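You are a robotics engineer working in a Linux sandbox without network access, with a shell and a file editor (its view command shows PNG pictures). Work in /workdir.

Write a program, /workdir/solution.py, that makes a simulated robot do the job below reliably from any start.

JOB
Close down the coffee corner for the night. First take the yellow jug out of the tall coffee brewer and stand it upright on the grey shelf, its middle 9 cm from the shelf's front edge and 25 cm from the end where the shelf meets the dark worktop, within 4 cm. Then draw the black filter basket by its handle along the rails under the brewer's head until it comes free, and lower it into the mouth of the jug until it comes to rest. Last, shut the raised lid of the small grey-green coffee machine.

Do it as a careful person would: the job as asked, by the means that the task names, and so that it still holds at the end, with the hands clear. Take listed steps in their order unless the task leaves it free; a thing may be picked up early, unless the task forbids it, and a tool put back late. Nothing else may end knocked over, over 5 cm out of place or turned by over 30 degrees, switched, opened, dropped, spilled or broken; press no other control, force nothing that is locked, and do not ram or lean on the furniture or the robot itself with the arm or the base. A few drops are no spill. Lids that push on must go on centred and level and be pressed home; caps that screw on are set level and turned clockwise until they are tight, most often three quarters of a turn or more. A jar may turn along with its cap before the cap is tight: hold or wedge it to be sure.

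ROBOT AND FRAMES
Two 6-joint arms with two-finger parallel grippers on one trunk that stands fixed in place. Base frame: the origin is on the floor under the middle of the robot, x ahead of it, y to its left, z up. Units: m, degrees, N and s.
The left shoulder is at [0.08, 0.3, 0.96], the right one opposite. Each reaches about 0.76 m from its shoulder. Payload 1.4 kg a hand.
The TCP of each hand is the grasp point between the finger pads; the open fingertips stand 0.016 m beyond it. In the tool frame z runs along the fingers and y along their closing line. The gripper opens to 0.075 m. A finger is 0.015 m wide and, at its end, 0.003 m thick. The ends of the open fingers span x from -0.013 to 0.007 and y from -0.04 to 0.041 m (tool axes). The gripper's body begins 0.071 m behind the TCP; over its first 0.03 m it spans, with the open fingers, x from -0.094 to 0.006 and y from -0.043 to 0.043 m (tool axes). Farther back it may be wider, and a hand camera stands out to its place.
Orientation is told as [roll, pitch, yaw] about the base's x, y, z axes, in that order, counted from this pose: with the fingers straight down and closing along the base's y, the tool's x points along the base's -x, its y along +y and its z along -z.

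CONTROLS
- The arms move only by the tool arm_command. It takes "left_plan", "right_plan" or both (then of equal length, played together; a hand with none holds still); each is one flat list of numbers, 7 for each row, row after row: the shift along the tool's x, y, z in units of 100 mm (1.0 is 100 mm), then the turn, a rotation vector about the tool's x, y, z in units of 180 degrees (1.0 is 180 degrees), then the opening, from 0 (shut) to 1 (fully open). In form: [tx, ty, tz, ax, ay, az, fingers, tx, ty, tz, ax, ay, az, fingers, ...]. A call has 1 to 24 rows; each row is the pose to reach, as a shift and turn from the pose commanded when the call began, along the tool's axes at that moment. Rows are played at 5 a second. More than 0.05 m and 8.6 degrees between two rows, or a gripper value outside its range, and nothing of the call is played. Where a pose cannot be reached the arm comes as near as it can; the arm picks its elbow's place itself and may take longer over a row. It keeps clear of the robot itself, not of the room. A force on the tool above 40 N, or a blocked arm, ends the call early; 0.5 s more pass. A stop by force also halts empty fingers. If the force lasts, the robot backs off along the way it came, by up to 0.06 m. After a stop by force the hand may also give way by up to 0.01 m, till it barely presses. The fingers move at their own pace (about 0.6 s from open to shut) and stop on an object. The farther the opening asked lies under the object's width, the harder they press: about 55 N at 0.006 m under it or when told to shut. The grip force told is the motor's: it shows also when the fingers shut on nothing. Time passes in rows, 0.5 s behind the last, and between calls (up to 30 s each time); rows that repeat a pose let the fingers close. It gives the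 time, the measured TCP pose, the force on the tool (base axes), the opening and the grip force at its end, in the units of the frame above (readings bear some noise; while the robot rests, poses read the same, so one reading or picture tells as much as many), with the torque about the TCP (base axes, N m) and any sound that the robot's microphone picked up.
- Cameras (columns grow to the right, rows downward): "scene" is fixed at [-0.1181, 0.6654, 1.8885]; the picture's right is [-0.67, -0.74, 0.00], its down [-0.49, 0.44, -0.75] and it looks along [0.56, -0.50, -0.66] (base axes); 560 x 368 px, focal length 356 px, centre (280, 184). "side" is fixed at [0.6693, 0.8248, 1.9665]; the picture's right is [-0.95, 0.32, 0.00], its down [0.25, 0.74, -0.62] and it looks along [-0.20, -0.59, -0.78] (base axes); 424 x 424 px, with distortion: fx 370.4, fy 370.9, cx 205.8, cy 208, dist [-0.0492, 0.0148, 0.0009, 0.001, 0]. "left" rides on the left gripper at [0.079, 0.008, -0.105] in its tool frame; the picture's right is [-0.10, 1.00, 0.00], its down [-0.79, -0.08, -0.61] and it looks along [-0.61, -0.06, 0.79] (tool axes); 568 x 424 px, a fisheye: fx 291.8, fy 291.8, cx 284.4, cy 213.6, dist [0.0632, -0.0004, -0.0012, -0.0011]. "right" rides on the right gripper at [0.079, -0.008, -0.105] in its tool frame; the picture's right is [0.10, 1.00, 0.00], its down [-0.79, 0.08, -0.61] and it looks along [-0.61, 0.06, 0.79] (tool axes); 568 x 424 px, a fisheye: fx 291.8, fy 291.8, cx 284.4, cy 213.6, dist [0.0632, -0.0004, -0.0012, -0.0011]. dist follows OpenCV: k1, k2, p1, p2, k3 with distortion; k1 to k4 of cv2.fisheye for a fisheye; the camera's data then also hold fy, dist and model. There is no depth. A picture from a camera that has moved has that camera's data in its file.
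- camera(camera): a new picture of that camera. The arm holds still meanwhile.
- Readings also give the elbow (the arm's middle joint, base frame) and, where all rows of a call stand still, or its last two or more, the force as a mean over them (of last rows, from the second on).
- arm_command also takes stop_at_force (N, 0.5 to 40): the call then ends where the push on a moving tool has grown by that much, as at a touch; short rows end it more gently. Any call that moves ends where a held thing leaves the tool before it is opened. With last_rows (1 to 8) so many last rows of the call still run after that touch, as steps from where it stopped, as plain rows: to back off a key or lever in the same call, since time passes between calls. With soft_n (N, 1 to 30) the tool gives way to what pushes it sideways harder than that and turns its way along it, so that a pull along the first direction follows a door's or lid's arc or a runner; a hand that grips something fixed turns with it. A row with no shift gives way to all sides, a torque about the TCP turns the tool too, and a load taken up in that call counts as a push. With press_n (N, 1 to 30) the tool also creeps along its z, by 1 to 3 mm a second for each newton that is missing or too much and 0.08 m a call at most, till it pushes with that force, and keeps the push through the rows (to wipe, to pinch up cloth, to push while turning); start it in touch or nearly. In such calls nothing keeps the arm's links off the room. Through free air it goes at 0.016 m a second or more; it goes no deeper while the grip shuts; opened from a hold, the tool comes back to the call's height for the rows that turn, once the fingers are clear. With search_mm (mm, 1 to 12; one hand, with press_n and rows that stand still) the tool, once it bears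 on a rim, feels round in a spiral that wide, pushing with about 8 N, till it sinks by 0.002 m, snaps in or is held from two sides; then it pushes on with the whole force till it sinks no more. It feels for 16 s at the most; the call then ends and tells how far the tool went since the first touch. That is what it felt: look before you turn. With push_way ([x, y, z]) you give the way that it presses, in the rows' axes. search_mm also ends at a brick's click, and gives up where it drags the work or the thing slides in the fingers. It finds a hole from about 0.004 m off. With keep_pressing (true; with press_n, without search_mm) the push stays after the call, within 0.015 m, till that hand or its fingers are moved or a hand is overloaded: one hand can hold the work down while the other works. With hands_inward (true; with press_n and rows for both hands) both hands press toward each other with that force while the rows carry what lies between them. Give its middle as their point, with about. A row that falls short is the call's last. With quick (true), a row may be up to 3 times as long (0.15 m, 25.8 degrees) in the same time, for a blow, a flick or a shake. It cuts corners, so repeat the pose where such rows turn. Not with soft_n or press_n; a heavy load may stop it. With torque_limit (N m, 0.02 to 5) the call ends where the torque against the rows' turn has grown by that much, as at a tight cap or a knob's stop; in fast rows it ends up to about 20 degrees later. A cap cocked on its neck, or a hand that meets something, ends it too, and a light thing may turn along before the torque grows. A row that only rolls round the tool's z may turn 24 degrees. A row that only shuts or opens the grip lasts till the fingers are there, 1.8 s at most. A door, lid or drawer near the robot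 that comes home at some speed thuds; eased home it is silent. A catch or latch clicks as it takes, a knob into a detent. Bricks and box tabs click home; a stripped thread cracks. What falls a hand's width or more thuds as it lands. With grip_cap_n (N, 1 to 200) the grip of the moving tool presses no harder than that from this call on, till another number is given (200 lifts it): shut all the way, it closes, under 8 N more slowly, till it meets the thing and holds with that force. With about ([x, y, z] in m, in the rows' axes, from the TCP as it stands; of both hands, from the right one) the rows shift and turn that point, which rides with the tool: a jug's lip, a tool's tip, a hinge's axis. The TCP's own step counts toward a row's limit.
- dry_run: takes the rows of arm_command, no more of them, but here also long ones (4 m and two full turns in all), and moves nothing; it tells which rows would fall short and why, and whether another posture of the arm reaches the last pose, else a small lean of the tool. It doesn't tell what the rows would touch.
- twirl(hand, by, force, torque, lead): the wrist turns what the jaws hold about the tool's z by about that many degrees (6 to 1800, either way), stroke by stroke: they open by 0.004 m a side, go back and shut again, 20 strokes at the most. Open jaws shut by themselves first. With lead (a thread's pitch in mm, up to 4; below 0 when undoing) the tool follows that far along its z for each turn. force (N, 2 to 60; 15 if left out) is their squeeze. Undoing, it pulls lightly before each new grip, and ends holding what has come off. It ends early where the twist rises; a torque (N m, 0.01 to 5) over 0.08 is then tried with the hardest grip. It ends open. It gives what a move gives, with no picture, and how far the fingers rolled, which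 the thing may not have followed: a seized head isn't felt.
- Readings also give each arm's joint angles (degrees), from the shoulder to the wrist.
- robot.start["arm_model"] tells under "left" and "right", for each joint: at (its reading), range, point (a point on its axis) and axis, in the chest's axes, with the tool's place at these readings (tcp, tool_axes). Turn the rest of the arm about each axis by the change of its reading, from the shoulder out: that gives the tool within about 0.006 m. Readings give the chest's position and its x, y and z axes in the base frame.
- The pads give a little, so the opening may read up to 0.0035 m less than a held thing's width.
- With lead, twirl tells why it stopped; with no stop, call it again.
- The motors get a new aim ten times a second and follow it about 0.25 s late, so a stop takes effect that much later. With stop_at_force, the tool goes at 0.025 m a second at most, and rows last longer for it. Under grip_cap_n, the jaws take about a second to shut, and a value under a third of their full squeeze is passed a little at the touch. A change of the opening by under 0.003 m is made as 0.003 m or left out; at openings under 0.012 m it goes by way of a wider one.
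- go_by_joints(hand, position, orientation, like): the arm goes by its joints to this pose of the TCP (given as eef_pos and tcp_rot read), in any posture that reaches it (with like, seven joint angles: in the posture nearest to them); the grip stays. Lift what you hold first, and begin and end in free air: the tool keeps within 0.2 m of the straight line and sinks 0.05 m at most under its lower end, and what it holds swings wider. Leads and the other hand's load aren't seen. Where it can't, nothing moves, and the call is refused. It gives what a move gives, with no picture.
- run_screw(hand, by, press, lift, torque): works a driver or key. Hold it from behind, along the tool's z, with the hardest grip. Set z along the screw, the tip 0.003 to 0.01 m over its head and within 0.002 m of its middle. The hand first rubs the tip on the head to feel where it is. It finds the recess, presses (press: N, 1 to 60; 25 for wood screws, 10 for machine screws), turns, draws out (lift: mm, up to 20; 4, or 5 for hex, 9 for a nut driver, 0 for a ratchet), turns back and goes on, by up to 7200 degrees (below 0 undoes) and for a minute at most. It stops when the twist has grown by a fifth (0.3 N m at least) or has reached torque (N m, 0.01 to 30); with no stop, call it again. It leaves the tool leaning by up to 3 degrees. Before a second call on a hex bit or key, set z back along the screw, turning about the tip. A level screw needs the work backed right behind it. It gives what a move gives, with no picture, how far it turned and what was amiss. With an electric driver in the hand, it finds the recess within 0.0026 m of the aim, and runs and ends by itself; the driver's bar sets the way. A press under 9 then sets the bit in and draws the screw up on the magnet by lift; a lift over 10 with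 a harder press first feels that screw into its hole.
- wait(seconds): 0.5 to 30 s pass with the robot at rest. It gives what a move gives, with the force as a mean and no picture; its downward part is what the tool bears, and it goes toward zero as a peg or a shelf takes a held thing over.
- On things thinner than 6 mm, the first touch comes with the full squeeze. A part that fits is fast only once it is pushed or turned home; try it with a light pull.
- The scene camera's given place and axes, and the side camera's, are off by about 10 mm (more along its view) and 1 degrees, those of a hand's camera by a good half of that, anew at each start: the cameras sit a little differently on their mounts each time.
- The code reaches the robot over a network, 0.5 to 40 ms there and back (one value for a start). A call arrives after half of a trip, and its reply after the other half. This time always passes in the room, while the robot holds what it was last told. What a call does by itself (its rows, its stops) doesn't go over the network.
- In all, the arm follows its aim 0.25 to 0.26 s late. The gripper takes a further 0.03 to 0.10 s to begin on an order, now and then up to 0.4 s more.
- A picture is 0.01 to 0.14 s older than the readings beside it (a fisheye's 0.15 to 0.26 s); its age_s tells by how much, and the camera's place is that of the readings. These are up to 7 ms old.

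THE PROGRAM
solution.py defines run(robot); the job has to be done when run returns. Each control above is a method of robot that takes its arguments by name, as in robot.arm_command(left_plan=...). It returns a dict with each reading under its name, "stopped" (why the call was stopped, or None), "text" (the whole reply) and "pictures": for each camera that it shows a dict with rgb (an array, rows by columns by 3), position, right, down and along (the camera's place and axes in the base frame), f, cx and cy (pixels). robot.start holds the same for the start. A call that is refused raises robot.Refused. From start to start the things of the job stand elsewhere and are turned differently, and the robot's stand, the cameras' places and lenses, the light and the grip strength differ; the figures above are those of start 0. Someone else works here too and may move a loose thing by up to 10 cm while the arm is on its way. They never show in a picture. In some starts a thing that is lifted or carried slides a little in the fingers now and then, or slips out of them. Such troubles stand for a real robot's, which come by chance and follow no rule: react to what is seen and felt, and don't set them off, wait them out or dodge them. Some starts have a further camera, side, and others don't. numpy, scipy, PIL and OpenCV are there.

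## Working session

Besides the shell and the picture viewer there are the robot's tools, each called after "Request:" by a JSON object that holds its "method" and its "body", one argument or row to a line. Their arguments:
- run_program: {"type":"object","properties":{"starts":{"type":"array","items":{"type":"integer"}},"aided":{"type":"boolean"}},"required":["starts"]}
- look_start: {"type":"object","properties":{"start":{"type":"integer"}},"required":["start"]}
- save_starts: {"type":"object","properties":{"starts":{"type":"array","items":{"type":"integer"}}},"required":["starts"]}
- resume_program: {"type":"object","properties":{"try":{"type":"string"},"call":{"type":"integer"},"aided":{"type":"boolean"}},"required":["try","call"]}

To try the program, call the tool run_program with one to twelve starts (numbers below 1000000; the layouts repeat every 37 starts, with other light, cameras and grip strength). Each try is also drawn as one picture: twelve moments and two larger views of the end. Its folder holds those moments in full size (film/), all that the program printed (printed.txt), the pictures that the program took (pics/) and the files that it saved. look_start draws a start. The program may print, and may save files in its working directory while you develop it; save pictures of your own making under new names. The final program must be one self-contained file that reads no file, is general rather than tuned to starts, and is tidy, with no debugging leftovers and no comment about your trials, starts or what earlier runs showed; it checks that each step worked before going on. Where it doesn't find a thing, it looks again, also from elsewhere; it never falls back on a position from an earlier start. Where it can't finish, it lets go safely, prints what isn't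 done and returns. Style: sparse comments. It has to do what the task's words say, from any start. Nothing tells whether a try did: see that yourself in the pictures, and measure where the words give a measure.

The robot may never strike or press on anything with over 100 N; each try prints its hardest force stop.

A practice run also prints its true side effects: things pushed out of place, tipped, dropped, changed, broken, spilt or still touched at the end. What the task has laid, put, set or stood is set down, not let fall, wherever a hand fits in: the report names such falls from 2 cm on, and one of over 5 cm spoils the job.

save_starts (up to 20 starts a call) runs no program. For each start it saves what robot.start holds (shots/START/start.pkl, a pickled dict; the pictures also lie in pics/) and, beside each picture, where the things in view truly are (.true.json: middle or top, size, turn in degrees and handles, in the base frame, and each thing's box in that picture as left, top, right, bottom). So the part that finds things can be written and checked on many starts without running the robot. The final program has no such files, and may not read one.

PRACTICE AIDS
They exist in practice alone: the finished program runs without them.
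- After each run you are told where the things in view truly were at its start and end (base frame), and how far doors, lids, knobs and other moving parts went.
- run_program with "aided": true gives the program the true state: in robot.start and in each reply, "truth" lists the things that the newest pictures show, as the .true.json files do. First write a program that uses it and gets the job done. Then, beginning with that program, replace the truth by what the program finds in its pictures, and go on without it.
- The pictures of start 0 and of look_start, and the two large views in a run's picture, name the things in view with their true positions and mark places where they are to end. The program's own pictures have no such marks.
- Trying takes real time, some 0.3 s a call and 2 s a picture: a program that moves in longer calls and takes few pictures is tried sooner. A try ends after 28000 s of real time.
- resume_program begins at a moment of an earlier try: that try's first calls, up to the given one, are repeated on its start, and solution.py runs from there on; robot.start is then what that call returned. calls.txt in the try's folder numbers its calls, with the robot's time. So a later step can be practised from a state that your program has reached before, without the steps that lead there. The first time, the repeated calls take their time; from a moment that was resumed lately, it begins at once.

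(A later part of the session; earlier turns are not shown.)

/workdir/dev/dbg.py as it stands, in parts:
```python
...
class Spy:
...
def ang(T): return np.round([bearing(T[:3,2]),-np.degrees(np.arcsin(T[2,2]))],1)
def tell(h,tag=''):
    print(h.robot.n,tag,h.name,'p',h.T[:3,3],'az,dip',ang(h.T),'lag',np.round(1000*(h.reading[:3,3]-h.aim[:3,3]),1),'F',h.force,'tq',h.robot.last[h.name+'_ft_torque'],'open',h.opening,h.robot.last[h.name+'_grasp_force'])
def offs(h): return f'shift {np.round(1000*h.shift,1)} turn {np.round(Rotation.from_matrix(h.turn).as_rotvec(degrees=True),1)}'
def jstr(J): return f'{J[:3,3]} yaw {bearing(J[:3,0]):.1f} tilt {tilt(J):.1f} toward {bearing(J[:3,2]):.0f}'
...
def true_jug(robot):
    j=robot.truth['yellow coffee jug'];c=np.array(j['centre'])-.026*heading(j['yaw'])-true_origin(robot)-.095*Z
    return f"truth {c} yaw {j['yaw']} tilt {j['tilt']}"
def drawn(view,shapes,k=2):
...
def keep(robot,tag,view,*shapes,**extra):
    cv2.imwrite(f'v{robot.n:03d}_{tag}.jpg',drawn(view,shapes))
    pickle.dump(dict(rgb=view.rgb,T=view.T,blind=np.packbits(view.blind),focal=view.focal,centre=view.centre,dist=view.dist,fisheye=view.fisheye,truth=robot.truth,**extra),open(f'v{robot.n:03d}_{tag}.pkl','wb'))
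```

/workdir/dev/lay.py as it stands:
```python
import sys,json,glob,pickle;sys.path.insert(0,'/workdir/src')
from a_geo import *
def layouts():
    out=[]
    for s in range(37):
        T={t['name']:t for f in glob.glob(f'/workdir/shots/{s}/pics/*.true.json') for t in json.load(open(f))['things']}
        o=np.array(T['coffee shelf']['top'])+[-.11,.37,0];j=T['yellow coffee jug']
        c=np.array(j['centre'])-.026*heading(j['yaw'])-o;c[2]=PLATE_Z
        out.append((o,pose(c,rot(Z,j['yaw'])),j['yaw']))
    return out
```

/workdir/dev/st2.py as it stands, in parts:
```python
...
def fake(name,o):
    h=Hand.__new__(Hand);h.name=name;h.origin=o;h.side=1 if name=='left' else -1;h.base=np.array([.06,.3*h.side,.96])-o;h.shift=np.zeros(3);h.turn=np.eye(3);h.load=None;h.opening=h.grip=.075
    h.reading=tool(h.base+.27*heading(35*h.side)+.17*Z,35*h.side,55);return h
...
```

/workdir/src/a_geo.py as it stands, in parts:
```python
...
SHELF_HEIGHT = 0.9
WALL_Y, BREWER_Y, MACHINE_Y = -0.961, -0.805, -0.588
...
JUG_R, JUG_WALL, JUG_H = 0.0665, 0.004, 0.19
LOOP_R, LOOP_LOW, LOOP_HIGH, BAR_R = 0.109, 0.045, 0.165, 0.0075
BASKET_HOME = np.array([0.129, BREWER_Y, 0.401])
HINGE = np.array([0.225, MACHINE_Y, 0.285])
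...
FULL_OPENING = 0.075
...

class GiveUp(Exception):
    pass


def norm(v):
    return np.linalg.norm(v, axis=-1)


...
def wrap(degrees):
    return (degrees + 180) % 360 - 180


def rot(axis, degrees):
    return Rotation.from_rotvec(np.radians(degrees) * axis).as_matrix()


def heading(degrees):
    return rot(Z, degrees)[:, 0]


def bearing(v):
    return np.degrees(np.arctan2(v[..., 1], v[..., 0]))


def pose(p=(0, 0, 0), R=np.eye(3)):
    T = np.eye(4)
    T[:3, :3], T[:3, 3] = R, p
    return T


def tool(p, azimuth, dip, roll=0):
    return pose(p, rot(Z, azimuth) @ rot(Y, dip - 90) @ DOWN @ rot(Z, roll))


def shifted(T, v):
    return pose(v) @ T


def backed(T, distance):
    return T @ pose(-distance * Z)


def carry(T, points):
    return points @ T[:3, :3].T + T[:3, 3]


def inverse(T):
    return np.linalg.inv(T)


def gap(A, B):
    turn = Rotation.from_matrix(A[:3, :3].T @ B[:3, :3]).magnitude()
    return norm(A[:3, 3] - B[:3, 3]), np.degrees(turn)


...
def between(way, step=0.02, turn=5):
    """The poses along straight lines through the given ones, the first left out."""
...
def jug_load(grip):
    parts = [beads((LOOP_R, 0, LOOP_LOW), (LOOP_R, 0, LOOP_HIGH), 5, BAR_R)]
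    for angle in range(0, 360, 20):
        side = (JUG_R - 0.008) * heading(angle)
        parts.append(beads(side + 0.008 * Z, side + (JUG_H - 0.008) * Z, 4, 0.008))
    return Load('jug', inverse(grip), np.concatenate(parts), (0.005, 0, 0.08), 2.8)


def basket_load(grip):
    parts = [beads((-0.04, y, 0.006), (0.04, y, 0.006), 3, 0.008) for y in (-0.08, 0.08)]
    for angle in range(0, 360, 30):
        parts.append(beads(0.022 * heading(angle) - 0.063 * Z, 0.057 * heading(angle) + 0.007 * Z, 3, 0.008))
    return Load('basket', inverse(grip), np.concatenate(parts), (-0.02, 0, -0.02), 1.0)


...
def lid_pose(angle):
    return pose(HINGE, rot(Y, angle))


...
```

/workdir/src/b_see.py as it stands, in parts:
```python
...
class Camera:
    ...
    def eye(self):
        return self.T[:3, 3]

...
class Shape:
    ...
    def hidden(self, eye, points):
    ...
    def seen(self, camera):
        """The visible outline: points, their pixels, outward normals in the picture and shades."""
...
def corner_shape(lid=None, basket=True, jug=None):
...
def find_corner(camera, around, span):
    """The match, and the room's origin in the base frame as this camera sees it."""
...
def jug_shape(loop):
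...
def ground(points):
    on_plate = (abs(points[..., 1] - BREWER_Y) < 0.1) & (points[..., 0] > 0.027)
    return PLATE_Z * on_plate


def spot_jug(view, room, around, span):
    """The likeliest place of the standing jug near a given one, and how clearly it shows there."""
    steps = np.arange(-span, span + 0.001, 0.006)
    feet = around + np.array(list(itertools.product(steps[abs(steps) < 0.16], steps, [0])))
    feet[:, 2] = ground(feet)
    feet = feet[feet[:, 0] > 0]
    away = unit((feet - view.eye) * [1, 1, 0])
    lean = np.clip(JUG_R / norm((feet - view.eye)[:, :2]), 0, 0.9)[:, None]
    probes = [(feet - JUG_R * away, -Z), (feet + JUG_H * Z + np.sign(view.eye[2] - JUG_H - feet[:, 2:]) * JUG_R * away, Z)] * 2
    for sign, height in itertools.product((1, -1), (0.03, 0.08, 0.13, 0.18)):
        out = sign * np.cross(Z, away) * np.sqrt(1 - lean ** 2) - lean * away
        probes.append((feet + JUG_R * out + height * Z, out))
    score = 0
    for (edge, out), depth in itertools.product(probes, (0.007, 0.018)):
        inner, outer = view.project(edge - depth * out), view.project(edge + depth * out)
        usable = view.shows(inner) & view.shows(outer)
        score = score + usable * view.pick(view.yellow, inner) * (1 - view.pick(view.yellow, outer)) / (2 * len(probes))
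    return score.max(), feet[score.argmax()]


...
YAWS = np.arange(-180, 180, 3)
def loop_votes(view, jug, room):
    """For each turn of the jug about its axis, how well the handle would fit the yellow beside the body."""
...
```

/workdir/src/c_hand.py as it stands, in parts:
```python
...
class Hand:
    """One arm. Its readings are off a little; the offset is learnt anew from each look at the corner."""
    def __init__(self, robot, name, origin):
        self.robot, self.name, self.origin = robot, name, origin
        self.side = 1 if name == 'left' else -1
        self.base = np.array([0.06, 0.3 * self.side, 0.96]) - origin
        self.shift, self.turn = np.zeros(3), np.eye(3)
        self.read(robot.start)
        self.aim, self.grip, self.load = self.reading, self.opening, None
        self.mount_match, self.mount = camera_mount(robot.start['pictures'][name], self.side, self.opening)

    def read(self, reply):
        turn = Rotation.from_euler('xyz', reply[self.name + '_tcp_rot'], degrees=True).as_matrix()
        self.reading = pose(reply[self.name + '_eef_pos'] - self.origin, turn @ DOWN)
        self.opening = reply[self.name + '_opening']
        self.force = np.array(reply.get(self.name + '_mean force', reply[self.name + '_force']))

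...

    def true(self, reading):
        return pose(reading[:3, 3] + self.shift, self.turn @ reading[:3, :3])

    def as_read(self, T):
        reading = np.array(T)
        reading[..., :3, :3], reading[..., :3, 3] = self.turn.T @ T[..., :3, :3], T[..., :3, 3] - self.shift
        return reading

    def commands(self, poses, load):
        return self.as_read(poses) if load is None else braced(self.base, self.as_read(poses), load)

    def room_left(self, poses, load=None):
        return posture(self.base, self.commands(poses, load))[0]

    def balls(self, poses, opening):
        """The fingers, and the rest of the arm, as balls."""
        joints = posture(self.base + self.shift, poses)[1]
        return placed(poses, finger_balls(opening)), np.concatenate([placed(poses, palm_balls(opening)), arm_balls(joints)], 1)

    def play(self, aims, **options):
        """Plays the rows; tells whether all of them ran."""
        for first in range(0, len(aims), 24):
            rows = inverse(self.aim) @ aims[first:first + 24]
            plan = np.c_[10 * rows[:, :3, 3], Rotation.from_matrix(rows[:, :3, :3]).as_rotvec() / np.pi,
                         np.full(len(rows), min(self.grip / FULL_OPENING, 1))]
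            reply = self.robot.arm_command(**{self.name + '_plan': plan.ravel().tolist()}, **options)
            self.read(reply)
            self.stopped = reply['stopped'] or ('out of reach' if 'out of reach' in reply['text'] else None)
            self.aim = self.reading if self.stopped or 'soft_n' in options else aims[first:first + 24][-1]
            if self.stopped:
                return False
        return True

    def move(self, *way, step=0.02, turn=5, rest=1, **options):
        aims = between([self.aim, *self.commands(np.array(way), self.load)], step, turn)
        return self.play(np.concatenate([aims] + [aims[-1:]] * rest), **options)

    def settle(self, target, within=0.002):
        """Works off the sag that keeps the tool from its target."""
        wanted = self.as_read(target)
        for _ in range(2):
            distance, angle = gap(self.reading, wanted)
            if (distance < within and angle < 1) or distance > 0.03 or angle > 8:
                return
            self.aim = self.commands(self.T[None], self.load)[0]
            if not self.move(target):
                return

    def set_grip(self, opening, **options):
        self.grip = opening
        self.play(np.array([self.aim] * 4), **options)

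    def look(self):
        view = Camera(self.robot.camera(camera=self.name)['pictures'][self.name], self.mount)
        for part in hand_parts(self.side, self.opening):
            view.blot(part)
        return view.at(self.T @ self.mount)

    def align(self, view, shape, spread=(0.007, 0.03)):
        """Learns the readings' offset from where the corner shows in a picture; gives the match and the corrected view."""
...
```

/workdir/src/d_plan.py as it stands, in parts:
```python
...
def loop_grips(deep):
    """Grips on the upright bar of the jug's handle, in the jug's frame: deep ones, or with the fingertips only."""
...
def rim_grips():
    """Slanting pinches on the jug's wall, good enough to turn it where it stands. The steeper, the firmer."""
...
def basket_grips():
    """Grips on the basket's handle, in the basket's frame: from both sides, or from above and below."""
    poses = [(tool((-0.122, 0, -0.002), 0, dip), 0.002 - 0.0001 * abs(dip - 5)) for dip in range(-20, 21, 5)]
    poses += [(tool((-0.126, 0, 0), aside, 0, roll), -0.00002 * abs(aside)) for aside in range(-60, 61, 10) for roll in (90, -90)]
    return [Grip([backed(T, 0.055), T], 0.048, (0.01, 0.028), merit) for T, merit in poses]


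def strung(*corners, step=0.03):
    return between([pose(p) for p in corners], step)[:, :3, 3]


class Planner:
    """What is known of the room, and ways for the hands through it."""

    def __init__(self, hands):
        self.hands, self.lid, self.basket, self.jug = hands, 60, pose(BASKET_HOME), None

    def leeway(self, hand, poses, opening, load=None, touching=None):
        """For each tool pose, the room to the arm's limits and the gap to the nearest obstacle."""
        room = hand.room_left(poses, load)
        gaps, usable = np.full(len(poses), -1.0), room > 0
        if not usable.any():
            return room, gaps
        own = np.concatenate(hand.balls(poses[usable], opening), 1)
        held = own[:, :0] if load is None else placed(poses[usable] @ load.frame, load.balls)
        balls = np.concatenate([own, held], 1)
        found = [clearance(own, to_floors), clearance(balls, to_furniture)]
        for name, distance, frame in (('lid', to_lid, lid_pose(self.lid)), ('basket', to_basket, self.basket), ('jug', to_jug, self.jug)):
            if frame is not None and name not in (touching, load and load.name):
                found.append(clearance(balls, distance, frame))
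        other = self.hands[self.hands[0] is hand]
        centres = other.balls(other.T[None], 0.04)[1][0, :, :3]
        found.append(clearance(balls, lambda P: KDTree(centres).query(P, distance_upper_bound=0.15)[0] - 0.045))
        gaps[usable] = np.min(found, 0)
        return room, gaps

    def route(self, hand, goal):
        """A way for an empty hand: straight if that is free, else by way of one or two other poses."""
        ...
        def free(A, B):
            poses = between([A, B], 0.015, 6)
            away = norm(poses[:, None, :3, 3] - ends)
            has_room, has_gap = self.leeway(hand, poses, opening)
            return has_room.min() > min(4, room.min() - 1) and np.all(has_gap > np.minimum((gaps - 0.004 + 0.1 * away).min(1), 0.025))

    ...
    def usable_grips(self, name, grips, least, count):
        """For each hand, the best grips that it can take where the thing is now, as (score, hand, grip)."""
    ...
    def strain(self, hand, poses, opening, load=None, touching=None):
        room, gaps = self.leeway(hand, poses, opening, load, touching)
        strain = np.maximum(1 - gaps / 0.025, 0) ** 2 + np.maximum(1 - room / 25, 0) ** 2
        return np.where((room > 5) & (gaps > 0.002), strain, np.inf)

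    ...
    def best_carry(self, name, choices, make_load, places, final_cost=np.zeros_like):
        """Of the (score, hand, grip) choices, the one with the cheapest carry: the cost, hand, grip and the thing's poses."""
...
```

```bash
cd /workdir; python - <<'E'
s=open('src/a_geo.py').read()
s=s.replace('''class GiveUp(Exception):
    pass
''','''class Setback(Exception):
    """A step has not worked; it may be tried again."""
''')
s=s.replace("BASKET_HOME = np","JUG_GOAL = np.array([0.09, -0.25, 0])\nBASKET_HOME = np")
open('src/a_geo.py','w').write(s)

s=open('src/c_hand.py').read()
a=s.index('    def play(');b=s.index('    def look(')
s=s[:a]+'''    def play(self, aims, **options):
        for first in range(0, len(aims), 24):
            rows = inverse(self.aim) @ aims[first:first + 24]
            plan = np.c_[10 * rows[:, :3, 3], Rotation.from_matrix(rows[:, :3, :3]).as_rotvec() / np.pi,
                         np.full(len(rows), min(self.grip / FULL_OPENING, 1))]
            reply = self.robot.arm_command(**{self.name + '_plan': plan.ravel().tolist()}, **options)
            self.read(reply)
            stopped = reply['stopped'] or ('out of reach' in reply['text'] and 'out of reach')
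            self.aim = self.reading if stopped else aims[first:first + 24][-1]
            if stopped:
                raise Setback(f'the {self.name} arm was stopped ({stopped})')

    def command(self, way, step=0.02, turn=5, rest=2, **options):
        aims = between([self.aim, *way], step, turn)
        self.play(np.concatenate([aims] + [aims[-1:]] * rest), **options)

    def move(self, *way, **pace):
        self.command(self.commands(np.array(way), self.load), **pace)

    def settle(self, target, within=0.002):
        """Works off the friction and sag that keep the tool from its target."""
        wanted = self.as_read(target)
        for _ in range(2):
            distance, angle = gap(self.reading, wanted)
            if distance > 0.03 or angle > 8:
                raise Setback(f'the {self.name} hand is held up')
            if distance < within and angle < 500 * within:
                return
            shift, turn = (wanted - self.reading)[:3, 3], wanted[:3, :3] @ self.reading[:3, :3].T
            self.command([pose(self.aim[:3, 3] + shift, turn @ self.aim[:3, :3])])

    def set_grip(self, opening):
        self.grip = opening
        self.play(np.array([self.aim] * 4))

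'''+s[b:]
s=s.replace("self.aim, self.grip, self.load = self.reading, self.opening, None","self.aim, self.grip, self.load, self.way_out = self.reading, self.opening, None, []")
s=s.replace('''    def true(self''','''    def near_base(self, azimuth):
        return tool(self.base + 0.26 * heading(azimuth) + 0.19 * Z, azimuth, 50)

    def true(self''')
open('src/c_hand.py','w').write(s)

s=open('src/d_plan.py').read()
s=s.replace('''        self.hands, self.lid, self.basket, self.jug = hands, 60, pose(BASKET_HOME), None
''','''        self.hands, self.lid, self.basket, self.jug = hands, 60, pose(BASKET_HOME), None

    def other(self, hand):
        return self.hands[self.hands[0] is hand]

    def home(self, hand):
        return hand.near_base(bearing(JUG_GOAL - hand.base) + 25 if hand.side > 0 else -35)
''')
s=s.replace('''        other = self.hands[self.hands[0] is hand]
        centres = other.balls(other.T[None], 0.04)[1][0, :, :3]
''','''        other = self.other(hand)
        centres = other.balls(self.home(other)[None], 0.04)[1][0, :, :3]
''')
s=s.replace("Ways for","ways for")
open('src/d_plan.py','w').write(s)
E
cat > src/e_job.py <<'E'
from d_plan import *

STANDING = [0.006, 0.006, 0.001, 0.004, 0.004, 0.1]
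HELD = [0.004, 0.004, 0.006, 0.05, 0.05, 0.05]


class Job(Planner):
    def __init__(self, robot):
        pictures = [picture for name, picture in robot.start['pictures'].items() if name in ('scene', 'side')]
        origin = max((find_corner(Camera(picture), np.array([0.43, 0.56, SHELF_HEIGHT]), 0.3) for picture in pictures), key=lambda fit: fit[0])[1]
        origin[2] = SHELF_HEIGHT
        super().__init__([Hand(robot, name, origin) for name in ('left', 'right')])
        self.busy, self.jug_sure = None, False

    def room(self):
        return corner_shape(self.lid, self.basket is not None and self.basket[2, 3] > 0.3, self.jug)

    def see(self, hand):
        return hand.align(hand.look(), self.room())[1]

    def get_bearings(self):
        for hand in self.hands:
            hand.move(shifted(hand.T, (-0.02, 0, 0.07)), step=0.03, rest=0)
            for aside in (0, 15, -15):
                hand.move(hand.near_base(bearing((0.15, -0.62, 0) - hand.base) + aside), step=0.03, turn=7)
                view = hand.look()
                if hand.align(view, self.room(), (0.02, 0.03))[0] > 0.5:
                    break
            else:
                raise Setback('the coffee corner is not to be seen')
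            hand.move(self.home(hand), step=0.035, turn=8, rest=0)

    def go(self, hand, goal):
        """Takes an empty hand to a pose in free air, once the other is out of the way."""
        if self.busy not in (None, hand):
            self.park()
        way = self.route(hand, goal)
        if way is None:
            raise Setback(f'the {hand.name} hand has no free way')
        self.busy = hand
        hand.move(*way, step=0.03, turn=7)

    def park(self):
        if self.busy:
            self.go(self.busy, self.home(self.busy))
            self.busy = None

    def vantages(self, place):
        for azimuth, distance in zip((20, -20, 40, -40, 0, 55, -55), itertools.cycle((0.2, 0.2, 0.26, 0.26))):
            T = tool((place[0], place[1], 0.27) - distance * heading(azimuth), azimuth, 42)
            for hand in sorted(self.hands, key=lambda hand: norm(hand.base - place)):
                if self.strain(hand, T[None], FULL_OPENING)[0] < 0.3:
                    yield hand, T
                    break

    def sight_jug(self, view, around, span):
        foot = spot_jug(view, around, span)[1]
        match, jug = fit_jug(view, pose(foot), [0.008, 0.008, 0.001, 0.004, 0.004, 0.001], False)
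        return jug[:3, 3] if match > 0.45 else None

    def survey(self):
        """Finds the standing jug and its handle, from two sides at least."""
        places = [np.array([0.12, BREWER_Y, 0]), JUG_GOAL]
        if self.jug is not None:
            places.sort(key=lambda place: norm(place - self.jug[:3, 3]))
        for place in places:
            sightings = []
            for hand, T in self.vantages(place):
                self.go(hand, T)
                view = self.see(hand)
                foot = self.sight_jug(view, place, 0.2)
                if foot is None:
                    continue
                sightings = [seen for seen in sightings if norm(seen[0] - foot) < 0.015]
                sightings.append((foot, loop_votes(view, pose(foot), corner_shape(self.lid))))
                if len(sightings) > 1:
                    foot, votes = (np.mean(column, 0) for column in zip(*sightings))
                    foot[2] = ground(foot)
                    self.jug, self.jug_sure = pose(foot, rot(Z, loop_bearing(votes))), True
                    return
        raise Setback('the jug is not to be found standing')

    def refit_jug(self, view):
        match, jug = fit_jug(view, self.jug, STANDING, True)
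        distance, angle = gap(jug, self.jug)
        if match < 0.55 or distance > 0.02 or angle > 20:
            raise Setback('the jug is not where it was')
        self.jug = pose([*jug[:2, 3], ground(jug[:3, 3])], rot(Z, bearing(jug[:3, 0])))

    def take(self, hand, name, grip, refit):
        hand.grip = grip.opening
        self.go(hand, getattr(self, name) @ grip.way[0])
        refit(self.see(hand))
        way = getattr(self, name) @ np.array(grip.way)
        hand.way_out = grip.way[-2::-1] and [inverse(grip.way[-1]) @ T for T in grip.way[-2::-1]]
        for T in way:
            hand.move(T, step=0.012)
            hand.settle(T)
        hand.set_grip(0)
        if not grip.width[0] < hand.opening < grip.width[1]:
            raise Setback(f'the fingers missed the {name}')

    def let_go(self, hand, opening):
        hand.load = None
        hand.set_grip(opening)
        way, hand.way_out = [hand.T @ T for T in hand.way_out], []
        if way:
            hand.move(*way, step=0.012)

    def feel_jug(self, hand):
        """Learns from a picture how the jug sits in the hand."""
        match, jug = fit_jug(hand.look(), hand.T @ hand.load.frame, HELD, True, inverse(hand.load.frame)[:3, 3])
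        if match < 0.5:
            raise Setback('the jug is not in the hand')
        hand.load = hand.load._replace(frame=inverse(hand.T) @ jug)

    def bear(self, hand, frames, **pace):
        hand.move(*(np.array(frames) @ inverse(hand.load.frame)), **pace)

    def set_down(self, hand, frame):
        """Lowers what is held till the hand no longer sags under it."""
        T, load = frame @ inverse(hand.load.frame), hand.load
        hand.move(T, step=0.005, rest=0)
        hand.load = None
        for _ in range(4):
            hand.move(T, step=0.004, turn=1)
            sag = T[2, 3] - hand.T[2, 3]
            if sag < 0.006:
                return
            T = shifted(T, -sag * Z)
        hand.load = load
        raise Setback(f'the {load.name} finds no support')

    def plan_jug(self):
        """A carry to the goal if a hand can make it; else a turn of the jug that brings its handle to the front."""
        foot, deep = self.jug[:3, 3], list(loop_grips(True))
        corners = [foot + 0.015 * Z, JUG_GOAL + 0.03 * Z, JUG_GOAL + 0.015 * Z]
        if foot[1] < MACHINE_Y:
            corners[1:1] = (-0.04, 0.3 * foot[1] + 0.7 * (BREWER_Y + 0.03), 0.06), (-0.04, -0.5, 0.06)
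        _, hand, grip, frames = self.best_carry('jug', self.usable_grips('jug', deep, 0.012, 5), jug_load, strung(*corners))
        if hand:
            aim = JUG_GOAL - 0.013 * frames[-1][:3, 0] - frames[-1][:3, 3]
            return hand, grip, frames[:-1] + [shifted(frames[-1], aim * [1, 1, 0])]
        out, rest = np.array([(0.045, BREWER_Y + 0.005, 0), (0.07, BREWER_Y + 0.005, 0)] if foot[1] < MACHINE_Y else [JUG_GOAL] * 2) + (foot[2] + 0.007) * Z
        places = np.r_[strung(foot + 0.007 * Z, out, step=0.02), [out] * 9, [rest] * 2]
        choices = self.usable_grips('jug', [*deep, *loop_grips(False), *rim_grips()], 0.004, 20)
        _, hand, grip, frames = self.best_carry('jug', choices, jug_load, places, lambda yaw: 0.1 * np.maximum(abs(wrap(yaw - 150)) - 15, 0))
        if hand:
            return hand, grip, frames
        raise Setback('no hand can get at the jug')

    def move_jug(self):
        hand, grip, frames = self.plan_jug()
        self.jug_sure = False
        try:
            self.take(hand, 'jug', grip, self.refit_jug)
            hand.load = jug_load(inverse(self.jug) @ hand.T)
            self.feel_jug(hand)
            self.bear(hand, [shifted(self.jug, (frames[0][2, 3] - self.jug[2, 3]) * Z)], step=0.005, turn=1)
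            self.feel_jug(hand)
            self.bear(hand, frames, step=0.016, turn=4)
            self.feel_jug(hand)
            end = frames[-1].copy()
            end[2, 3] = ground(end[:3, 3])
            self.set_down(hand, end)
            self.jug = end
        finally:
            self.let_go(hand, grip.opening)
        self.refit_jug(self.see(hand))
        self.jug_sure = True

    def jug_error(self):
        return norm(carry(self.jug, 0.013 * X) - JUG_GOAL)

    def shelve_jug(self):
        for _ in range(8):
            if not self.jug_sure:
                self.survey()
            if self.jug_error() < 0.02:
                return
            self.move_jug()
        raise Setback('the jug does not get to its place')

    def plan_basket(self):
        out = BASKET_HOME - 0.145 * X
        low, mouth = out - 0.04 * Z, self.jug[:3, 3] + JUG_H * Z

        def can_draw(hand, grip):
            poses = between([pose(p) @ grip.way[-1] for p in (BASKET_HOME, out, low)], 0.01)
            return np.isfinite(self.strain(hand, poses, 0.02, touching='basket')).all()

        choices = [choice for choice in self.usable_grips('basket', basket_grips(), 0.004, 40) if can_draw(*choice[1:])]
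        places = strung(low, (-0.04, -0.65, 0.33), (-0.02, -0.45, 0.3), mouth + 0.11 * Z, mouth + 0.012 * Z)
        _, hand, grip, frames = self.best_carry('basket', choices[:6] + choices[-3:], basket_load, places)
        if not hand:
            raise Setback('no hand can carry the basket')
        return hand, grip, [pose(BASKET_HOME), pose(out), pose(low)], frames

    def move_basket(self):
        hand, grip, draw, frames = self.plan_basket()
        self.take(hand, 'basket', grip, lambda view: None)
        hand.load = basket_load(inverse(self.basket) @ hand.T)
        hand.look()
        self.bear(hand, draw[1:2], step=0.008)
        self.basket = None
        hand.look()
        self.bear(hand, draw[2:], step=0.008)
        hand.look()
        self.bear(hand, frames[:-3], step=0.016, turn=4)
        self.see(hand)
        self.other(hand).look()
        end = pose(self.jug[:3, 3] + JUG_H * Z, frames[-1][:3, :3])
        self.bear(hand, [shifted(end, 0.09 * Z)])
        hand.settle(shifted(end, 0.09 * Z) @ inverse(hand.load.frame))
        self.bear(hand, [shifted(end, 0.02 * Z)], step=0.008)
        self.other(hand).look()
        self.set_down(hand, end)
        self.other(hand).look()
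        self.let_go(hand, grip.opening)
        self.basket = end
        self.other(hand).look()

    def lid_way(self, hand, azimuth):
        """Closed fingers over the lid's tab and down along its arc, as steep as the arm's reach allows."""
        way = []
        for angle in np.linspace(self.lid, 0, 11):
            point = carry(lid_pose(angle), np.array([-0.135 - 0.015 * angle / 60, 0, 0.024 - 0.006 * angle / 60]))
            for lift in (0.015, 0) if not way else (0,):
                poses = np.array([tool(point + lift * Z, azimuth, dip) for dip in range(30, -31, -2)])
                way.append(poses[np.argmax(hand.room_left(poses) > 10)])
        return [shifted(way[0], -0.08 * heading(azimuth))] + way

    def shut_lid(self):
        options = []
        for hand, azimuth in itertools.product(self.hands, range(-40, 41, 10)):
            way = self.lid_way(hand, azimuth)
            options.append((self.strain(hand, np.array(way), 0, touching='lid').sum() + 3 * way[2][2, 2], hand, azimuth))
        cost, hand, azimuth = min(options, key=lambda option: option[0])
        if np.isinf(cost):
            raise Setback('no hand reaches the lid')
        hand.grip = 0.014
        self.go(hand, self.lid_way(hand, azimuth)[0])
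        self.see(hand)
        way = self.lid_way(hand, azimuth)
        hand.move(*way[:2], step=0.012)
        hand.settle(way[1])
        hand.look()
        for T in way[2:]:
            hand.move(T, step=0.006, turn=2)
        hand.look()
        for depth in (0.01, 0.02, 0.03, 0.045, 0.06):
            hand.move(shifted(way[-1], -depth * Z), step=0.004)
        hand.look()
        hand.move(way[-1], shifted(backed(way[-1], 0.1), 0.02 * Z), step=0.012)
        self.lid = 0
        self.see(hand)


def run(robot):
    job = Job(robot)
    job.get_bearings()
    job.shelve_jug()
    job.move_basket()
    job.shut_lid()
    job.park()
E
python - <<'E'
s=open('/workdir/src/b_see.py').read()
s=s.replace("def spot_jug(view, room, around, span)","def spot_jug(view, around, span)")
s=s.rstrip()+'''


def loop_bearing(votes):
    """Where the handle points: the middle of the best turns, which span the far side if it is hidden."""
    smooth = np.convolve(np.pad(votes, 2, 'wrap'), np.ones(5) / 5, 'valid')
    best = smooth > smooth.max() - 0.5
    runs = [np.cumprod(np.roll(best, -first)).sum() for first in range(len(YAWS))]
    return YAWS[np.argmax(runs)] + 1.5 * (max(runs) - 1)
'''
open('/workdir/src/b_see.py','w').write(s)
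E
cat > dev/hook.py <<'E'
import time,traceback
_run=run
KEEP=True
def _wrap(cls,name,after=None,before=None):
    f=getattr(cls,name)
    def g(s,*a,**k):
        if before: before(s,*a,**k)
        try: r=f(s,*a,**k)
        except Setback as e:
            if cls is Job: print('  !!',name,e)
            raise
        if after: after(s,r,*a,**k)
        return r
    setattr(cls,name,g)
def _lagtell(h,r,way,**k):
    w=getattr(h,'_want',None);h._want=None
    tell(h,('err '+str(np.round(1000*(h.T[:3,3]-w[:3,3]),1))+' %.1f'%gap(h.T,w)[1]) if w is not None else 'trim')
_wrap(Hand,'command',_lagtell)
_wrap(Hand,'move',before=lambda h,*w,**k:setattr(h,'_want',w[-1]))
_wrap(Hand,'set_grip',lambda h,r,o:tell(h,'grip %.3f'%o))
def _al(h,r,view,shape,*a):
    print(h.robot.n,'align',h.name,round(r[0],2),offs(h))
    if KEEP: keep(h.robot,'al_'+h.name,r[1],(shape,np.eye(4),'grey'),hand=h.T,reading=h.reading)
_wrap(Hand,'align',_al)
def _lk(h,r):
    if KEEP: keep(h.robot,'lk_'+h.name,r,hand=h.T,reading=h.reading,load=h.load and h.load.frame,opening=h.opening,mount=h.mount,origin=h.origin)
_wrap(Hand,'look',_lk)
_fit=fit_jug
def fit_jug(view,jug,spread,loop,about=None):
    q,J=_fit(view,jug,spread,loop,about);print(SPY.n,'  fit',round(q,2),jstr(J),true_jug(SPY) if 'yellow coffee jug' in SPY.truth else '')
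    if KEEP: cv2.imwrite(f'v{SPY.n:03d}_jug.jpg',drawn(view,[(jug_shape(loop),J,'gold')]))
    return q,J
def _gd(h,g,F):
    T=F@g.way[-1];return f"{h.name} {'rim' if len(g.way)==3 else 'bar'} az,dip {ang(T)} roll {T[2,1]:.1f} G {g.way[-1][:3,3]}"
_wrap(Job,'plan_jug',lambda j,r:print('PLAN',_gd(r[0],r[1],j.jug),'->',jstr(r[2][-1])))
_wrap(Job,'plan_basket',lambda j,r:print('PLAN basket',_gd(r[0],r[1],j.basket),'->',jstr(r[3][-1])))
_wrap(Job,'survey',lambda j,r:print('SURVEY',jstr(j.jug)))
for _n in [n for n in vars(Job) if n[0]!='_' and n in('take','set_down','let_go','move_jug','move_basket','shut_lid','park','get_bearings','feel_jug','feel_basket','refit_jug')]:
    _wrap(Job,_n,before=lambda j,*a,_n=_n,**k:print('--',_n,'t',SPY.last.get('time_s')))
def run(robot):
    global SPY
    SPY=Spy(robot)
    try: (globals().get('test') or _run)(SPY)
    except Exception: traceback.print_exc(file=__import__('sys').stdout)
E
cat > dev/mk.sh <<'E'
#!/bin/bash
cd /workdir
cat src/a_geo.py src/b_see.py src/c_hand.py src/d_plan.py src/e_job.py dev/dbg.py "$@" dev/hook.py | grep -v '^from [a-e]_[a-z]* import' > solution.py
python -c "import ast;ast.parse(open('solution.py').read())"
E
dev/mk.sh; python -c "import solution"; cd dev; python st2.py 0 1 18
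```

```text
114 308
0 [ 0. -0.] [ 0.149 -0.036] 88.0: CARRY left loop az -2 dip 0 -> yaw 88 c -8.6 0.6
1 [ 0.  -0.1] [ 0.096 -0.003] 25.0: right rim az -45 dip 20 -> yaw 92 c -0.4 | CARRY left loop az -18 dip 0 -> yaw 102 c -8.7 1.4
18 [ 0.   -0.05] [ 0.146 -0.013] 59.0: right rim az -1 dip 15 -> yaw 76 c 6.6 | CARRY left loop az -4 dip 0 -> yaw 76 c -7.8 1.1
```

Request:
{"method": "run_program", "body": {
  "starts": [9],
  "aided": true
}}

```text
start 9: the program ran to its end; ended at 26 s after 14 calls; force stops 0; side effects: none; picture: runs/008_start9/film.png
truly, at the start (base frame, m): yellow coffee jug middle [0.562, -0.248, 1.023], turned 91.0 degrees; coffee shelf top [0.55, 0.2, 0.9], turned -90.0 degrees; mesh filter basket middle [0.524, -0.235, 1.273], turned -90.0 degrees; coffee pad machine lid middle [0.637, -0.018, 1.251], turned to 60.0 degrees (shut 0.0, open 95.0); filter coffee brewer cord middle [0.525, -0.353, 0.922]; filter coffee brewer plug middle [0.51, -0.375, 1.0], turned -180.0 degrees; steel airpot middle [0.684, 0.166, 1.052], turned -152.0 degrees; kitchen roll middle [0.765, 0.3, 1.027], turned -90.0 degrees; coffee pad machine brew button middle [0.516, -0.018, 1.1], slid to -0.0 (shut 0.0, open 0.004); coffee pad machine middle [0.647, -0.018, 1.035], turned -90.0 degrees
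truly, at the end (base frame, m): yellow coffee jug middle [0.562, -0.248, 1.023], turned 91.0 degrees; coffee shelf top [0.55, 0.2, 0.9], turned -90.0 degrees; mesh filter basket middle [0.524, -0.235, 1.273], turned -90.0 degrees; coffee pad machine lid middle [0.637, -0.018, 1.251], turned to 60.0 degrees (shut 0.0, open 95.0); filter coffee brewer plug middle [0.51, -0.375, 1.0], turned -180.0 degrees; filter coffee brewer brew button middle [0.464, -0.297, 1.392], slid to -0.0 (shut 0.0, open 0.004); filter coffee brewer cord middle [0.525, -0.353, 0.922]
truly, parts that move: coffee pad machine lid turns from 0 (shut) to 95 (open) degrees: 60 at the start, 60 to 60 on the way, 60 at the end; coffee pad machine brew button slides from 0 (shut) to 4 (open) mm: -0 at the start, -0 to -0 on the way, -0 at the end; filter coffee brewer brew button slides from 0 (shut) to 4 (open) mm: -0 at the start, -0 to -0 on the way, -0 at the end; filter coffee brewer tank lid turns from 0 (shut) to 100 (open) degrees: -0 at the start, -0 to -0 on the way, -0 at the end
shift [ -6.9 -11.4  -3.4] turn [-0.2  0.5  1.1]
8 err [-3.2  2.2 -2.7] 1.0 right p [-0.165 -1.008  0.247] az,dip [-34.7  50.8] lag [-3.2  2.2 -2.7] F [ 0.3  2.2 -0.9] tq [-0.02, 0.09, 0.03] open 0.075 0.0
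9 err [-2.9 -1.7 -2.6] 0.9 right p [-0.071 -0.875  0.267] az,dip [19.4 42.3] lag [-2.9 -1.7 -2.6] F [-3.34 -0.25 -4.61] tq [0.02, 0.06, -0.11] open 0.075 0.1
10 align right 0.64 shift [ -6.6 -10.3  -2.1] turn [0.3 0.3 0.9]
10   fit 0.76 [ 0.122 -0.844  0.028] yaw 0.0 tilt 0.0 toward -56 truth [ 0.122 -0.844  0.028] yaw 91.0 tilt 0
11 err [-0.1 -0.3 -1.1] 0.3 right p [-0.08  -0.805  0.269] az,dip [ 0.1 41.8] lag [-0.1 -0.3 -1.1] F [-2.11 -2.17 -4.99] tq [0.04, -0.03, 0.06] open 0.075 0.1
12 align right 0.67 shift [ -7.4 -10.6  -3.2] turn [-0.3  0.7  1.3]
12   fit 0.79 [ 0.121 -0.844  0.029] yaw -0.0 tilt 0.0 toward -116 truth [ 0.122 -0.844  0.028] yaw 91.0 tilt 0
SURVEY [ 0.122 -0.844  0.028] yaw 90.0 tilt 0.0 toward 0
-- move_jug t 20.5
PLAN left bar az,dip [-10.   0.] roll 0.0 G [ 0.108 -0.006  0.125] -> [ 0.09  -0.263  0.015] yaw 90.0 tilt 0.0 toward 0
-- take t 20.5
-- park t 20.5
13 err [ 0.7  0.5 -0.9] 0.2 right p [-0.161 -1.01   0.249] az,dip [-34.9  49.9] lag [ 0.7  0.5 -0.9] F [-0.68  1.46 -3.27] tq [-0.06, -0.03, -0.08] open 0.075 0.1
-- let_go t 24.5
14 grip 0.038 left p [-0.143 -0.147  0.249] az,dip [26.2 50.3] lag [-1.2 -1.5 -1.1] F [-0.37 -0.72 -0.54] tq [-0.06, 0.0, -0.01] open 0.038 0.1
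Traceback (most recent call last):
  File "solution.py", line 1276, in run
    try: (globals().get('test') or _run)(SPY)
         ~~~~~~~~~~~~~~~~~~~~~~~~~~~~~~~^^^^^
  File "solution.py", line 1193, in run
    job.shelve_jug()
    ~~~~~~~~~~~~~~^^
  File "solution.py", line 1112, in shelve_jug
    self.move_jug()
    ~~~~~~~~~~~~~^^
  File "solution.py", line 1241, in g
    try: r=f(s,*a,**k)
           ~^^^^^^^^^^
  File "solution.py", line 1087, in move_jug
    self.take(hand, 'jug', grip, self.refit_jug)
    ~~~~~~~~~^^^^^^^^^^^^^^^^^^^^^^^^^^^^^^^^^^^
  File "solution.py", line 1241, in g
    try: r=f(s,*a,**k)
           ~^^^^^^^^^^
  File "solution.py", line 1023, in take
    self.go(hand, getattr(self, name) @ grip.way[0])
    ~~~~~~~^^^^^^^^^^^^^^^^^^^^^^^^^^^^^^^^^^^^^^^^^
  File "solution.py", line 968, in go
    way = self.route(hand, goal)
  File "solution.py", line 877, in route
    firsts, lasts = firsts + [T] * there, lasts + [T] * on
                             ~~~~^~~~~~~
TypeError: can't multiply sequence by non-int of type 'numpy.bool'
```

```bash
cd /workdir; sed -i 's/return has_room.min() > min(4, room.min() - 1) and np.all(has_gap > np.minimum((gaps - 0.004 + 0.1 \* away).min(1), 0.025))/needed = np.minimum((gaps - 0.004 + 0.1 * away).min(1), 0.025)\n            return bool(has_room.min() > min(4, room.min() - 1) and np.all(has_gap > needed))/' src/d_plan.py
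cd dev; cat > t4.py <<'E'
from st2 import *
from e_job import *
for dx,dy in[(0,0),(0,-.05),(0,-.1),(0,-.15),(-.05,-.15),(0,-.2)]:
    o=np.array([.44+dx,.67+dy,.9]);P=Job.__new__(Job);Planner.__init__(P,[fake('left',o),fake('right',o)]);print(dx,dy)
    for place in(np.array([.12,BREWER_Y,0]),JUG_GOAL):
        for az,d in zip((20,-20,40,-40,0,55,-55),itertools.cycle((.2,.2,.26,.26))):
            T=tool((place[0],place[1],.27)-d*heading(az),az,42)
            print(az,[tuple(np.round(np.ravel(P.leeway(h,T[None],.075))*[1,1000]).astype(int).tolist()) for h in P.hands],end=' ')
        print()
E
python t4.py
```

```text
0 0
20 [(-186, -1000), (25, 45)] -20 [(-11, -1000), (-22, -1000)] 40 [(-309, -1000), (7, 34)] -40 [(26, 55), (-102, -1000)] 0 [(-85, -1000), (17, 43)] 55 [(-358, -1000), (-14, -1000)] -55 [(20, 55), (-178, -1000)] 
20 [(22, 55), (-203, -1000)] -20 [(-7, -1000), (-420, -1000)] 40 [(-5, -1000), (-97, -1000)] -40 [(-65, -1000), (-552, -1000)] 0 [(18, 55), (-305, -1000)] 55 [(-24, -1000), (-119, -1000)] -55 [(-136, -1000), (-629, -1000)] 
0 -0.05
20 [(-225, -1000), (23, 45)] -20 [(-41, -1000), (-3, -1000)] 40 [(-351, -1000), (-3, -1000)] -40 [(24, 55), (-70, -1000)] 0 [(-121, -1000), (20, 43)] 55 [(-399, -1000), (-26, -1000)] -55 [(20, 55), (-145, -1000)] 
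20 [(18, 55), (-164, -1000)] -20 [(2, 55), (-376, -1000)] 40 [(-16, -1000), (-63, -1000)] -40 [(-46, -1000), (-507, -1000)] 0 [(20, 55), (-263, -1000)] 55 [(-36, -1000), (-87, -1000)] -55 [(-104, -1000), (-584, -1000)] 
0 -0.1
20 [(-266, -1000), (20, 45)] -20 [(-73, -1000), (6, 45)] 40 [(-393, -1000), (-14, -1000)] -40 [(8, 55), (-41, -1000)] 0 [(-158, -1000), (22, 43)] 55 [(-441, -1000), (-33, -1000)] -55 [(6, 55), (-113, -1000)] 
20 [(14, 55), (-126, -1000)] -20 [(9, 55), (-333, -1000)] 40 [(-29, -1000), (-31, -1000)] -40 [(-45, -1000), (-462, -1000)] 0 [(21, 55), (-221, -1000)] 55 [(-40, -1000), (-58, -1000)] -55 [(-74, -1000), (-539, -1000)] 
0 -0.15
20 [(-307, -1000), (16, 45)] -20 [(-107, -1000), (12, 45)] 40 [(-437, -1000), (-29, -1000)] -40 [(-19, -1000), (-39, -1000)] 0 [(-197, -1000), (23, 43)] 55 [(-483, -1000), (-56, -1000)] -55 [(-14, -1000), (-83, -1000)] 
20 [(7, 55), (-90, -1000)] -20 [(15, 55), (-290, -1000)] 40 [(-45, -1000), (-1, -1000)] -40 [(-26, -1000), (-418, -1000)] 0 [(21, 55), (-181, -1000)] 55 [(-66, -1000), (-32, -1000)] -55 [(-48, -1000), (-495, -1000)] 
-0.05 -0.15
20 [(-300, -1000), (11, 45)] -20 [(-97, -1000), (7, 45)] 40 [(-428, -1000), (-32, -1000)] -40 [(-5, -1000), (-44, -1000)] 0 [(-191, -1000), (19, 43)] 55 [(-469, -1000), (-43, -1000)] -55 [(8, 55), (-63, -1000)] 
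20 [(-1, -1000), (-81, -1000)] -20 [(8, 55), (-284, -1000)] 40 [(-55, -1000), (11, 55)] -40 [(-33, -1000), (-411, -1000)] 0 [(16, 55), (-177, -1000)] 55 [(-51, -1000), (-11, -1000)] -55 [(-56, -1000), (-484, -1000)] 
0 -0.2
20 [(-350, -1000), (10, 45)] -20 [(-144, -1000), (18, 45)] 40 [(-481, -1000), (-40, -1000)] -40 [(-49, -1000), (-22, -1000)] 0 [(-238, -1000), (23, 43)] 55 [(-526, -1000), (-82, -1000)] -55 [(-38, -1000), (-55, -1000)] 
20 [(0, 55), (-55, -1000)] -20 [(19, 55), (-248, -1000)] 40 [(-46, -1000), (22, 55)] -40 [(-14, -1000), (-375, -1000)] 0 [(19, 55), (-142, -1000)] 55 [(-94, -1000), (-9, -1000)] -55 [(-45, -1000), (-451, -1000)] 
```

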